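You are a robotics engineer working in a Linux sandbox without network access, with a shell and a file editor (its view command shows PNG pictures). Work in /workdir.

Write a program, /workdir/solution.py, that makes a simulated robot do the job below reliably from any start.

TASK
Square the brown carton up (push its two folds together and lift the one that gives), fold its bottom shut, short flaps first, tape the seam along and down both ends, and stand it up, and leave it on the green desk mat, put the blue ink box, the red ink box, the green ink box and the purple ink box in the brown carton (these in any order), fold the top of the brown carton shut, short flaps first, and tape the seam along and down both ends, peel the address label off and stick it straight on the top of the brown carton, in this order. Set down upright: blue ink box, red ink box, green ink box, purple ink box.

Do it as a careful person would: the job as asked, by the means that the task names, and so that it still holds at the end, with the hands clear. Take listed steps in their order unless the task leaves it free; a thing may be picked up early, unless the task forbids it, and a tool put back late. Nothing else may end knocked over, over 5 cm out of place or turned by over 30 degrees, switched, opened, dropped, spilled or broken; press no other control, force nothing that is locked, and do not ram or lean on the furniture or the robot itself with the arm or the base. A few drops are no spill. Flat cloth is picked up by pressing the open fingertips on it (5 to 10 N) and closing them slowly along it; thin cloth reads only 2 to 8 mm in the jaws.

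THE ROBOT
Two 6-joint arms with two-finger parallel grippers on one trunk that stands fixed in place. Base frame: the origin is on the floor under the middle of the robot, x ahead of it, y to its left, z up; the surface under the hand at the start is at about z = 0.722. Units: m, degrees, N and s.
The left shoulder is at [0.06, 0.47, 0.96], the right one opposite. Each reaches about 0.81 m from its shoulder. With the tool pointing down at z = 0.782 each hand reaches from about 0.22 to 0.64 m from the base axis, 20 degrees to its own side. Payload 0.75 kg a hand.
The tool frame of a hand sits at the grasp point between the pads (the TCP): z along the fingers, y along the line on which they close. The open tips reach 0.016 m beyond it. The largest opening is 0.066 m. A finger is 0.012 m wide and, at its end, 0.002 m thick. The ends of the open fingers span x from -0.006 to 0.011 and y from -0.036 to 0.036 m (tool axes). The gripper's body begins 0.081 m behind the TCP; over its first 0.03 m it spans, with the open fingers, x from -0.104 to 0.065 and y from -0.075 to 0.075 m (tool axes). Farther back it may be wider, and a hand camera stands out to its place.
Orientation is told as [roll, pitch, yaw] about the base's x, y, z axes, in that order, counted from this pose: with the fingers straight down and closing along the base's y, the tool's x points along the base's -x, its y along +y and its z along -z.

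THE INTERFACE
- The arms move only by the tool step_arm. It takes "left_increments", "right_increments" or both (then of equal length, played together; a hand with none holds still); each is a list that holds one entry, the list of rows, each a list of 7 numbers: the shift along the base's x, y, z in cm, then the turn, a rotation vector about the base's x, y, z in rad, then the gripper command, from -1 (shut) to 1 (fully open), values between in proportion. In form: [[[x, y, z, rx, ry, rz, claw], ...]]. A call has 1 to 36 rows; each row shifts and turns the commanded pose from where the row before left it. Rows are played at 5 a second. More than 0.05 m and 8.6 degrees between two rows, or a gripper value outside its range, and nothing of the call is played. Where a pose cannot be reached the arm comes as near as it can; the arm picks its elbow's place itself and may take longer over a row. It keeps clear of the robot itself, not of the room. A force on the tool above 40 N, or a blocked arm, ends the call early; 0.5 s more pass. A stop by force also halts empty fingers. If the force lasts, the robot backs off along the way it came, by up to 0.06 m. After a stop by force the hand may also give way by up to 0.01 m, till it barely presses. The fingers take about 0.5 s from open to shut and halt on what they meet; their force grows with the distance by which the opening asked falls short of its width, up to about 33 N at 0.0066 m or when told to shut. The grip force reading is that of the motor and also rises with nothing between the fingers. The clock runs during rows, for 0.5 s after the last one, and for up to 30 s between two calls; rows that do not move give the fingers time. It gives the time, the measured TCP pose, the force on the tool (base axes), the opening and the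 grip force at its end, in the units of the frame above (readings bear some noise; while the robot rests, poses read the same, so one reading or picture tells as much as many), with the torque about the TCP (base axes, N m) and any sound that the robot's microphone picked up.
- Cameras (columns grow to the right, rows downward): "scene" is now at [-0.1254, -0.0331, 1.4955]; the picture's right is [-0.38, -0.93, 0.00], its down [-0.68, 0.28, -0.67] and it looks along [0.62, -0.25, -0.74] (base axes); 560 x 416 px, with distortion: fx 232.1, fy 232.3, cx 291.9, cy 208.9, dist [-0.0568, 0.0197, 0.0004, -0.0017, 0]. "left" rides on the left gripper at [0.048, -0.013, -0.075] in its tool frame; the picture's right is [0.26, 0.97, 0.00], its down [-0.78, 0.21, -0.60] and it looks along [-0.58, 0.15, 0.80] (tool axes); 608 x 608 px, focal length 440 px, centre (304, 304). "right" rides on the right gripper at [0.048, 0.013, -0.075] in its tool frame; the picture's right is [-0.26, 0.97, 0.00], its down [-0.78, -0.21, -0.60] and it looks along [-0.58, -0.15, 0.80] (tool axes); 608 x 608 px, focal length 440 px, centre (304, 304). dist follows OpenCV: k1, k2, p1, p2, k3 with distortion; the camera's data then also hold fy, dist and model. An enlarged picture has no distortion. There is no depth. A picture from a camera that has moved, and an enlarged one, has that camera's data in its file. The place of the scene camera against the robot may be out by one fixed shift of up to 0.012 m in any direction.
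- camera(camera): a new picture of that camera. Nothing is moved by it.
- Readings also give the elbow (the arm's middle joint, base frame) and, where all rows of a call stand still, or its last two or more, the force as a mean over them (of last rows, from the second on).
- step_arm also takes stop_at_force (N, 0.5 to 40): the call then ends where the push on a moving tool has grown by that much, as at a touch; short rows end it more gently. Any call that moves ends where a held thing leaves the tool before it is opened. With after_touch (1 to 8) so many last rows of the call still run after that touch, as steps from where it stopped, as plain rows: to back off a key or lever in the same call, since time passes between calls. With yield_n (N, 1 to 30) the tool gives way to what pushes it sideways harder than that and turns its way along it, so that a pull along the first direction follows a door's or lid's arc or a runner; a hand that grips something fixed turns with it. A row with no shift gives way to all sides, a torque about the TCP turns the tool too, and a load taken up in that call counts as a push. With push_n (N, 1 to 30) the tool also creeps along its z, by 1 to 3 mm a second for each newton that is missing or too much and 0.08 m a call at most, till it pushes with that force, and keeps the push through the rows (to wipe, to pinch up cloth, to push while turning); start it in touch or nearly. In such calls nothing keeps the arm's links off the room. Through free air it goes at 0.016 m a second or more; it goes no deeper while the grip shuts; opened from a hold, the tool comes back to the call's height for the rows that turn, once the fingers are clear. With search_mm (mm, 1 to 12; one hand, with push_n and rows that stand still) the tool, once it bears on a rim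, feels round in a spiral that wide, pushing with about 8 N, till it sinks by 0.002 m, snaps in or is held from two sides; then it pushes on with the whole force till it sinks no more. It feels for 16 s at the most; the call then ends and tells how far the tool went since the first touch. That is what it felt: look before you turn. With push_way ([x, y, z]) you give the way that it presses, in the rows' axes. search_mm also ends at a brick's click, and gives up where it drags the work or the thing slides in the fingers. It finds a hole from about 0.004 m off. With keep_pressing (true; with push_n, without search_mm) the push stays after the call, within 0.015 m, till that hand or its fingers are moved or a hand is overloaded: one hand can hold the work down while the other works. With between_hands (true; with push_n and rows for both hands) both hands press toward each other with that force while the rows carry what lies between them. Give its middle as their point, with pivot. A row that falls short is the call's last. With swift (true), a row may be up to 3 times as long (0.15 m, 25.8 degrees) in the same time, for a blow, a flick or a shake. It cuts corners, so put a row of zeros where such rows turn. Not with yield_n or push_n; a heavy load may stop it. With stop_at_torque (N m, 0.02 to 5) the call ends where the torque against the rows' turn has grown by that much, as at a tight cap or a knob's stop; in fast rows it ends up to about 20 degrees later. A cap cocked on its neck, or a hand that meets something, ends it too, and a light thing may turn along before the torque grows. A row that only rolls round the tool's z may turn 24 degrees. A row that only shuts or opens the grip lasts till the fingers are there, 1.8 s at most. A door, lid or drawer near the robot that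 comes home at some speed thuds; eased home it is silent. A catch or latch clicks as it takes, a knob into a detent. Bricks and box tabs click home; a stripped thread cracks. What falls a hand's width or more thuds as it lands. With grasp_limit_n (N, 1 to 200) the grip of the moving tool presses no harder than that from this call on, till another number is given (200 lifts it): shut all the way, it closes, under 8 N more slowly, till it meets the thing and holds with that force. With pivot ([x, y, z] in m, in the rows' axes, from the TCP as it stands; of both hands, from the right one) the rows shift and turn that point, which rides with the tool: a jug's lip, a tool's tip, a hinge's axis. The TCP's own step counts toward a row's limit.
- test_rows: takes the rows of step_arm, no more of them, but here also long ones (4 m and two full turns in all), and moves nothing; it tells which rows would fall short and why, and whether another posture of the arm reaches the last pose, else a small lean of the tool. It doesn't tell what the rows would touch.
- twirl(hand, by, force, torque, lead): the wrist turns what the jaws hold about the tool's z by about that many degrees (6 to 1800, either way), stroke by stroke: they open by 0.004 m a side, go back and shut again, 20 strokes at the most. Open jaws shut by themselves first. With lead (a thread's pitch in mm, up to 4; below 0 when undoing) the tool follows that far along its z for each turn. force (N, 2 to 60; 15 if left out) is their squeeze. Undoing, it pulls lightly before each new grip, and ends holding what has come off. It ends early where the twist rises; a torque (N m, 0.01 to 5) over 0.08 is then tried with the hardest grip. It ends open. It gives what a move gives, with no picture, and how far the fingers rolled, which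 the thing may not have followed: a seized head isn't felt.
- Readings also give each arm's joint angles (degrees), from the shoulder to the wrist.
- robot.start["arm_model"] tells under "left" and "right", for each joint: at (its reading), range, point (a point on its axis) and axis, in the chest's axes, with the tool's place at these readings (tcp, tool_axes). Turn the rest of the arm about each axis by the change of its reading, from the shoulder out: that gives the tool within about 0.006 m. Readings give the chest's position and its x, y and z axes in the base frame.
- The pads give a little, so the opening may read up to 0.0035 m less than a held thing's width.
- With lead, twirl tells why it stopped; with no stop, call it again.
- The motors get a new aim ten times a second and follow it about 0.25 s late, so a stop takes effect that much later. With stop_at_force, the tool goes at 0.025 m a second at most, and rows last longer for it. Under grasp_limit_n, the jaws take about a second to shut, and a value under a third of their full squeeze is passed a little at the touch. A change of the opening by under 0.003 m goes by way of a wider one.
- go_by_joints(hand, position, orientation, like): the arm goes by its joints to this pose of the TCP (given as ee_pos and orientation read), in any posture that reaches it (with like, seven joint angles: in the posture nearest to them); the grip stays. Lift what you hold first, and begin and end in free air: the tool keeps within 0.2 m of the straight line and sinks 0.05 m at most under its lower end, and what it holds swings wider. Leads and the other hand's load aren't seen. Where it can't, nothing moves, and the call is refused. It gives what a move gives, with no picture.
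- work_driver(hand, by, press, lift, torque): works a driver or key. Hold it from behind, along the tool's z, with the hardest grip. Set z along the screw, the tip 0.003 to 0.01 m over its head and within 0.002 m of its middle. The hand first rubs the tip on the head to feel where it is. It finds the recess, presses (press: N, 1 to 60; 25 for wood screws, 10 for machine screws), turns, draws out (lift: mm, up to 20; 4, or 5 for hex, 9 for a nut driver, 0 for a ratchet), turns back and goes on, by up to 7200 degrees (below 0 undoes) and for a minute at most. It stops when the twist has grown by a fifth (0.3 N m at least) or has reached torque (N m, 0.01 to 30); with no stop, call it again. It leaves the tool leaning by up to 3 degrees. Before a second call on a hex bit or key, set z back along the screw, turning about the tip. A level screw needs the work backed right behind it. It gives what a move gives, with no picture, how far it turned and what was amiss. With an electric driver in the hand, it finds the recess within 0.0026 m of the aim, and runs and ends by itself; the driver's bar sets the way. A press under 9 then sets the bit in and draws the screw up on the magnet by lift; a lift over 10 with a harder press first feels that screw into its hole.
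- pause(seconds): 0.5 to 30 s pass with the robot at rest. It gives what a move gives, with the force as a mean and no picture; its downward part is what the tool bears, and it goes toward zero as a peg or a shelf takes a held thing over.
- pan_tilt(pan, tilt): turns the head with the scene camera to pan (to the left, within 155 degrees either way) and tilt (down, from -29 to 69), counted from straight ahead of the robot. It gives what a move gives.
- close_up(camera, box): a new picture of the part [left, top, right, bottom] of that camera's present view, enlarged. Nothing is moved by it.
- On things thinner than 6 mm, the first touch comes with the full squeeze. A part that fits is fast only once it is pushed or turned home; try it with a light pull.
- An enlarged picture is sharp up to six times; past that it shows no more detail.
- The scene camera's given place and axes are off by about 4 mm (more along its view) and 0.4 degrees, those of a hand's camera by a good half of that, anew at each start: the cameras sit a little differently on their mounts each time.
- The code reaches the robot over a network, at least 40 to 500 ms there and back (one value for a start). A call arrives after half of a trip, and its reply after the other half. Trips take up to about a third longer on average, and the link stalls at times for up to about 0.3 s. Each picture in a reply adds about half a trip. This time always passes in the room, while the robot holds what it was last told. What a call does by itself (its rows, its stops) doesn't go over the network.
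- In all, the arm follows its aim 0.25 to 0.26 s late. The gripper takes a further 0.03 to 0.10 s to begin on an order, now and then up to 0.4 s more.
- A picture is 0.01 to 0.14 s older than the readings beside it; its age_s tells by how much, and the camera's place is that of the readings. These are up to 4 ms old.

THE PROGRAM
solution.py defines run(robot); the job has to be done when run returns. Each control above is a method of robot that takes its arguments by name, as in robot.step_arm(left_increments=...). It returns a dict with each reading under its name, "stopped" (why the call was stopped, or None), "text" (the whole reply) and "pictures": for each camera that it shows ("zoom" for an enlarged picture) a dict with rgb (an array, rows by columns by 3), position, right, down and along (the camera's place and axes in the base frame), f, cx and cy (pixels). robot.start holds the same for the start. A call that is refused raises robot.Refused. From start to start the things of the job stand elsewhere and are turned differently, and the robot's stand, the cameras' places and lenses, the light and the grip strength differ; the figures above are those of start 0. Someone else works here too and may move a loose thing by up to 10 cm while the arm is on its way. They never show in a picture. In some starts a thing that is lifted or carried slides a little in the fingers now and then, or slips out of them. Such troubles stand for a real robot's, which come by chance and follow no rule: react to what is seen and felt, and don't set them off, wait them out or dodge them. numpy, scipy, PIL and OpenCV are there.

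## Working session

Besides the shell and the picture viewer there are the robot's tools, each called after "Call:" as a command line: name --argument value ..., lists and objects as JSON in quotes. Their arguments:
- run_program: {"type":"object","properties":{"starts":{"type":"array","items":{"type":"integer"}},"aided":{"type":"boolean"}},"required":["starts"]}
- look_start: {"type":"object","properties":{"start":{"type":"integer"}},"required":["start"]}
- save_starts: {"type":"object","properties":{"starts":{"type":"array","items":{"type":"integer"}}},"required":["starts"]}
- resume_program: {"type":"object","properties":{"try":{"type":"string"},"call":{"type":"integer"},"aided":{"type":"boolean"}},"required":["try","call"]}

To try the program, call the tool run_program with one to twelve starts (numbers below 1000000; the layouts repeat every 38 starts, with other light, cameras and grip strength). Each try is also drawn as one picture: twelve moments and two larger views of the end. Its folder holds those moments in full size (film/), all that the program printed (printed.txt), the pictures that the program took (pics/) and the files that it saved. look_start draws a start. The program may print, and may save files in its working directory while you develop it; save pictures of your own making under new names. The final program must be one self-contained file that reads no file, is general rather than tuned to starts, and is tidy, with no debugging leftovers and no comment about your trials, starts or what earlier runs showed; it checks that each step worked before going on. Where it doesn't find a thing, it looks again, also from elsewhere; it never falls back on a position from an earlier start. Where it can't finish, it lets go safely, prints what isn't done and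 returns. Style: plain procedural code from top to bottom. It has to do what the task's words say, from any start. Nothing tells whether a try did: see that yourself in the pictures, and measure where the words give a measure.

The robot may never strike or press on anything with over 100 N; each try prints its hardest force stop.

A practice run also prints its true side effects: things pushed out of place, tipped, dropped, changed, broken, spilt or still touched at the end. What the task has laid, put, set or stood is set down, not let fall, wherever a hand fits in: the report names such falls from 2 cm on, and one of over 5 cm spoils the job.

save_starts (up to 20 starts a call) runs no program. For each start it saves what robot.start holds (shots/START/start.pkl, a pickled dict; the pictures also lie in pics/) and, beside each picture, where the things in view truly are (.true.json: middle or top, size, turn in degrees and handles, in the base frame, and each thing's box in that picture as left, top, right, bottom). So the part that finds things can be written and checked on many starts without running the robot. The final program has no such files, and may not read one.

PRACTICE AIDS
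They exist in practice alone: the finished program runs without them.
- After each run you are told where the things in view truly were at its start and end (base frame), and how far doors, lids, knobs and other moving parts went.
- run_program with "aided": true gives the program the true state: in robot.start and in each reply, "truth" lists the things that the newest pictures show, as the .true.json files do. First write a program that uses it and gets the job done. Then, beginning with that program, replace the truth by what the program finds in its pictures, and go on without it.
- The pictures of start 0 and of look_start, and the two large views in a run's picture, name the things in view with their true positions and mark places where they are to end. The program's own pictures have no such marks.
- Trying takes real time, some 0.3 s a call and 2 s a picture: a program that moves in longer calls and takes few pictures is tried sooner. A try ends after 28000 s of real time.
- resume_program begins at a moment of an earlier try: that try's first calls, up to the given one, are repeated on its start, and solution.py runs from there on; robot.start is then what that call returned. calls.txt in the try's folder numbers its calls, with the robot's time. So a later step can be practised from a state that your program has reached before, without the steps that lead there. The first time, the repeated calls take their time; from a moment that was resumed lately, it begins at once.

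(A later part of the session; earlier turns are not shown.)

View /tmp/far_end.png

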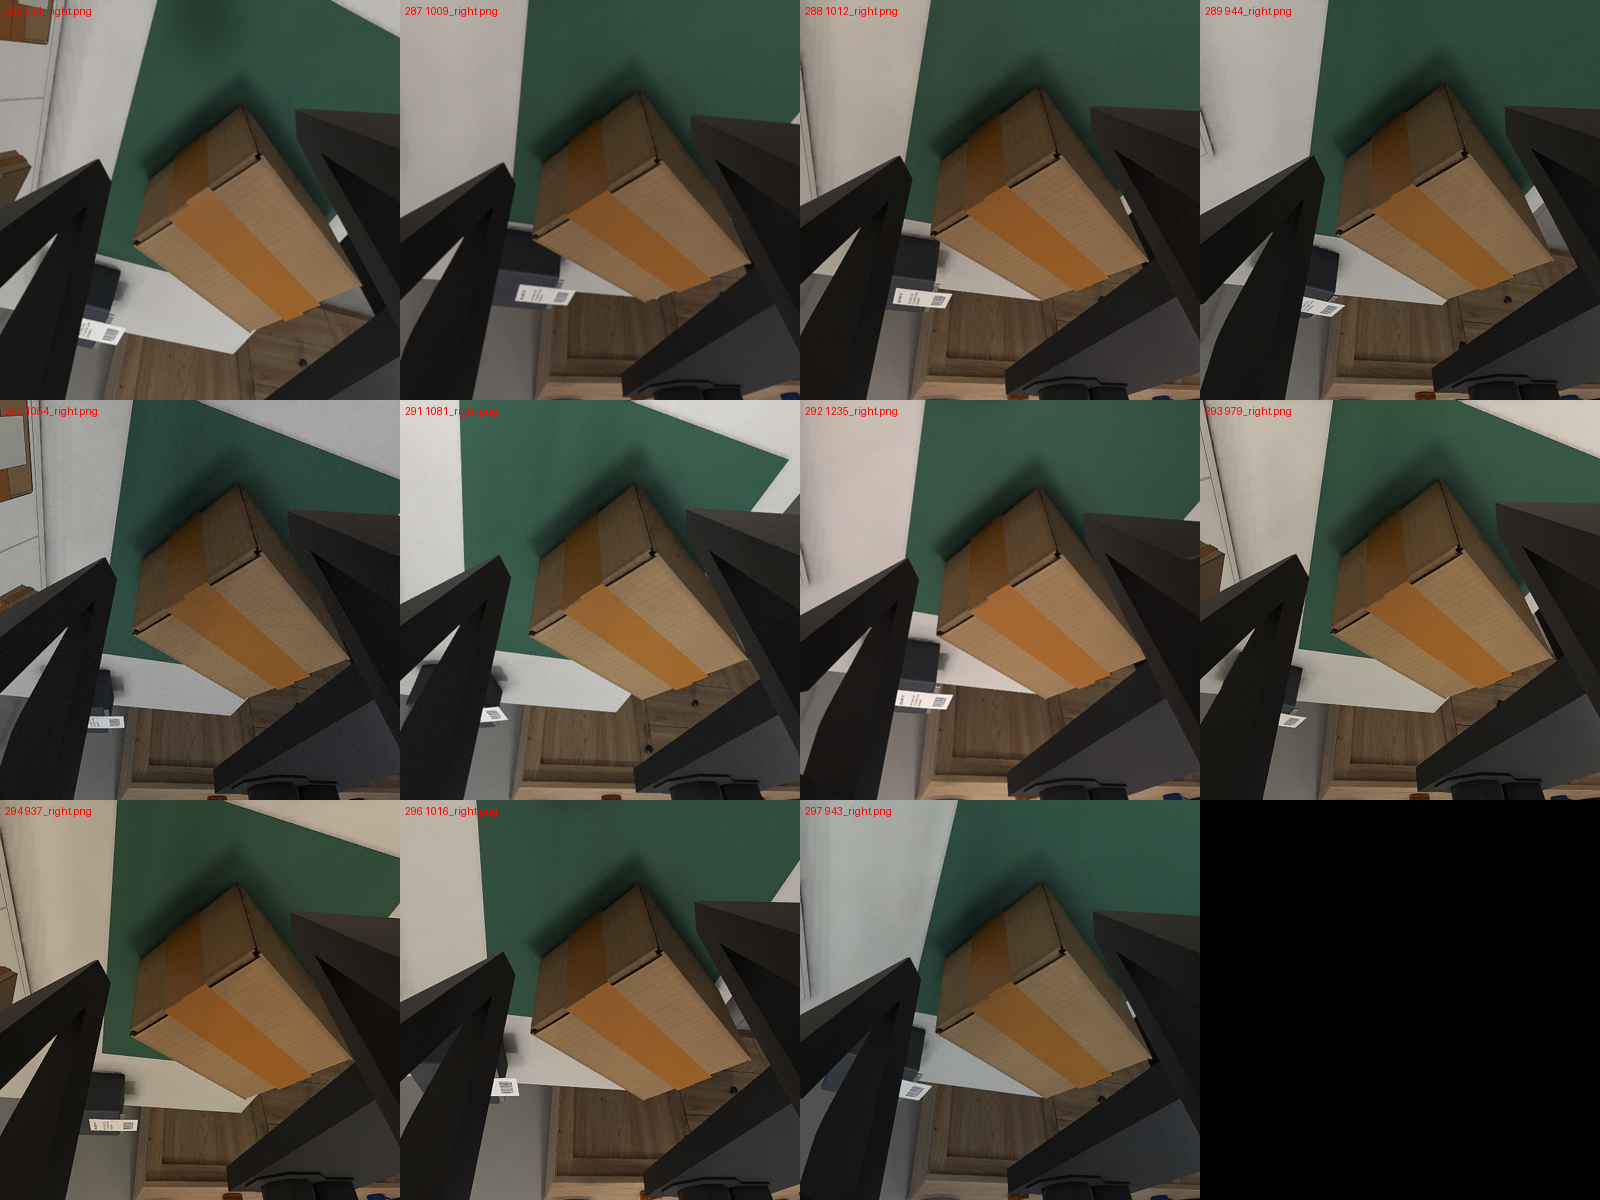

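```bash
cd /workdir; for s in 286 291 297; do cmp solution.py runs/082_start$s/solution.py && echo "identical to the file run at $s"; done
wc solution.py; grep -n "^import\|^from" solution.py
echo "--- leftovers:"; grep -n -i "debug\|truth\|aided\|open(\|pickle\|imwrite\|imread\|np\.load\|np\.save\|exec(\|TODO\|trial\|start [0-9]\|earlier run" solution.py
echo "--- prints:"; grep -n "print(" solution.py
python3 -m pyflakes solution.py 2>&1 | head; cd /tmp && python3 -c "
import importlib.util as u
s=u.spec_from_file_location('s','/workdir/solution.py'); m=u.module_from_spec(s); s.loader.exec_module(m); print('imports, run =',m.run)"
```

```text
identical to the file run at 286
identical to the file run at 291
identical to the file run at 297
  2533  15229 117405 solution.py
2:from contextlib import suppress
3:from functools import partial
4:from itertools import groupby, islice, product
5:from types import SimpleNamespace as Record
7:import cv2
8:import numpy as np
9:from scipy import ndimage
10:from scipy.spatial.transform import Rotation
--- leftovers:
1730:def squeeze_open(higher):
1795:        squeeze_open(higher)
--- prints:
1646:def footprint(*cartons):
1787:        make_room(footprint(W.carton), 0.025)
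1792:            make_room(footprint(goal, resting(goal, (goal.p + W.carton.p) / 2, W.carton.R)), 0.05)
1829:    make_room(footprint(goal, resting(goal, (place + W.carton.p) / 2, turning(0.5) @ W.carton.R)), 0.05)
2242:        make_room(footprint(goal), 0.03)
2279:        make_room(footprint(spread), 0.04)
2511:            print("Beginning the step again:", trouble)
2529:        print("The job is done.")
2531:        print("Stopped: %s. Not done: %s." % (trouble, "; ".join(name for name, _ in to_do) or "park the hands"))
python3.13: No module named pyflakes
imports, run = <function run at 0x7fb9cca3d300>
```

```bash
cd /workdir; for s in $(seq 286 297); do echo "== $s"; cat runs/082_start$s/printed.txt; grep -n -i "thud\|left the\|slip\|stopped\|blocked" runs/082_start$s/calls.txt | cut -c1-220 | head -12; done; head -5 runs/082_start290/calls.txt | cut -c1-250
```

```text
== 286
The job is done.
== 287
The job is done.
== 288
The job is done.
== 289
The job is done.
== 290
Beginning the step again: something has slipped out of the fingers
Beginning the step again: something has slipped out of the fingers
The job is done.
== 291
The job is done.
== 292
Beginning the step again: the tape does not cover the whole seam
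Beginning the step again: the tape does not cover the whole seam
Beginning the step again: something has slipped out of the fingers
The job is done.
== 293
The job is done.
== 294
The job is done.
== 295
Beginning the step again: there is no room to turn the carton
Beginning the step again: there is no room to turn the carton
Beginning the step again: there is no room to turn the carton
Beginning the step again: there is no room to turn the carton
Beginning the step again: there is no room to turn the carton
Beginning the step again: there is no room to turn the carton
Stopped: there is no room to turn the carton. Not done: fold its bottom shut; tape its bottom; stand it up; open its top; put the ink boxes in; fold its top shut; tape its top; stick the label on; leave it on the mat.
== 296
Beginning the step again: something has slipped out of the fingers
Beginning the step again: something has slipped out of the fingers
The job is done.
== 297
The job is done.
1 6.0 s step_arm
2 7.3 s go_by_joints
3 8.5 s go_by_joints
4 10.1 s pan_tilt
5 11.7 s pause
```

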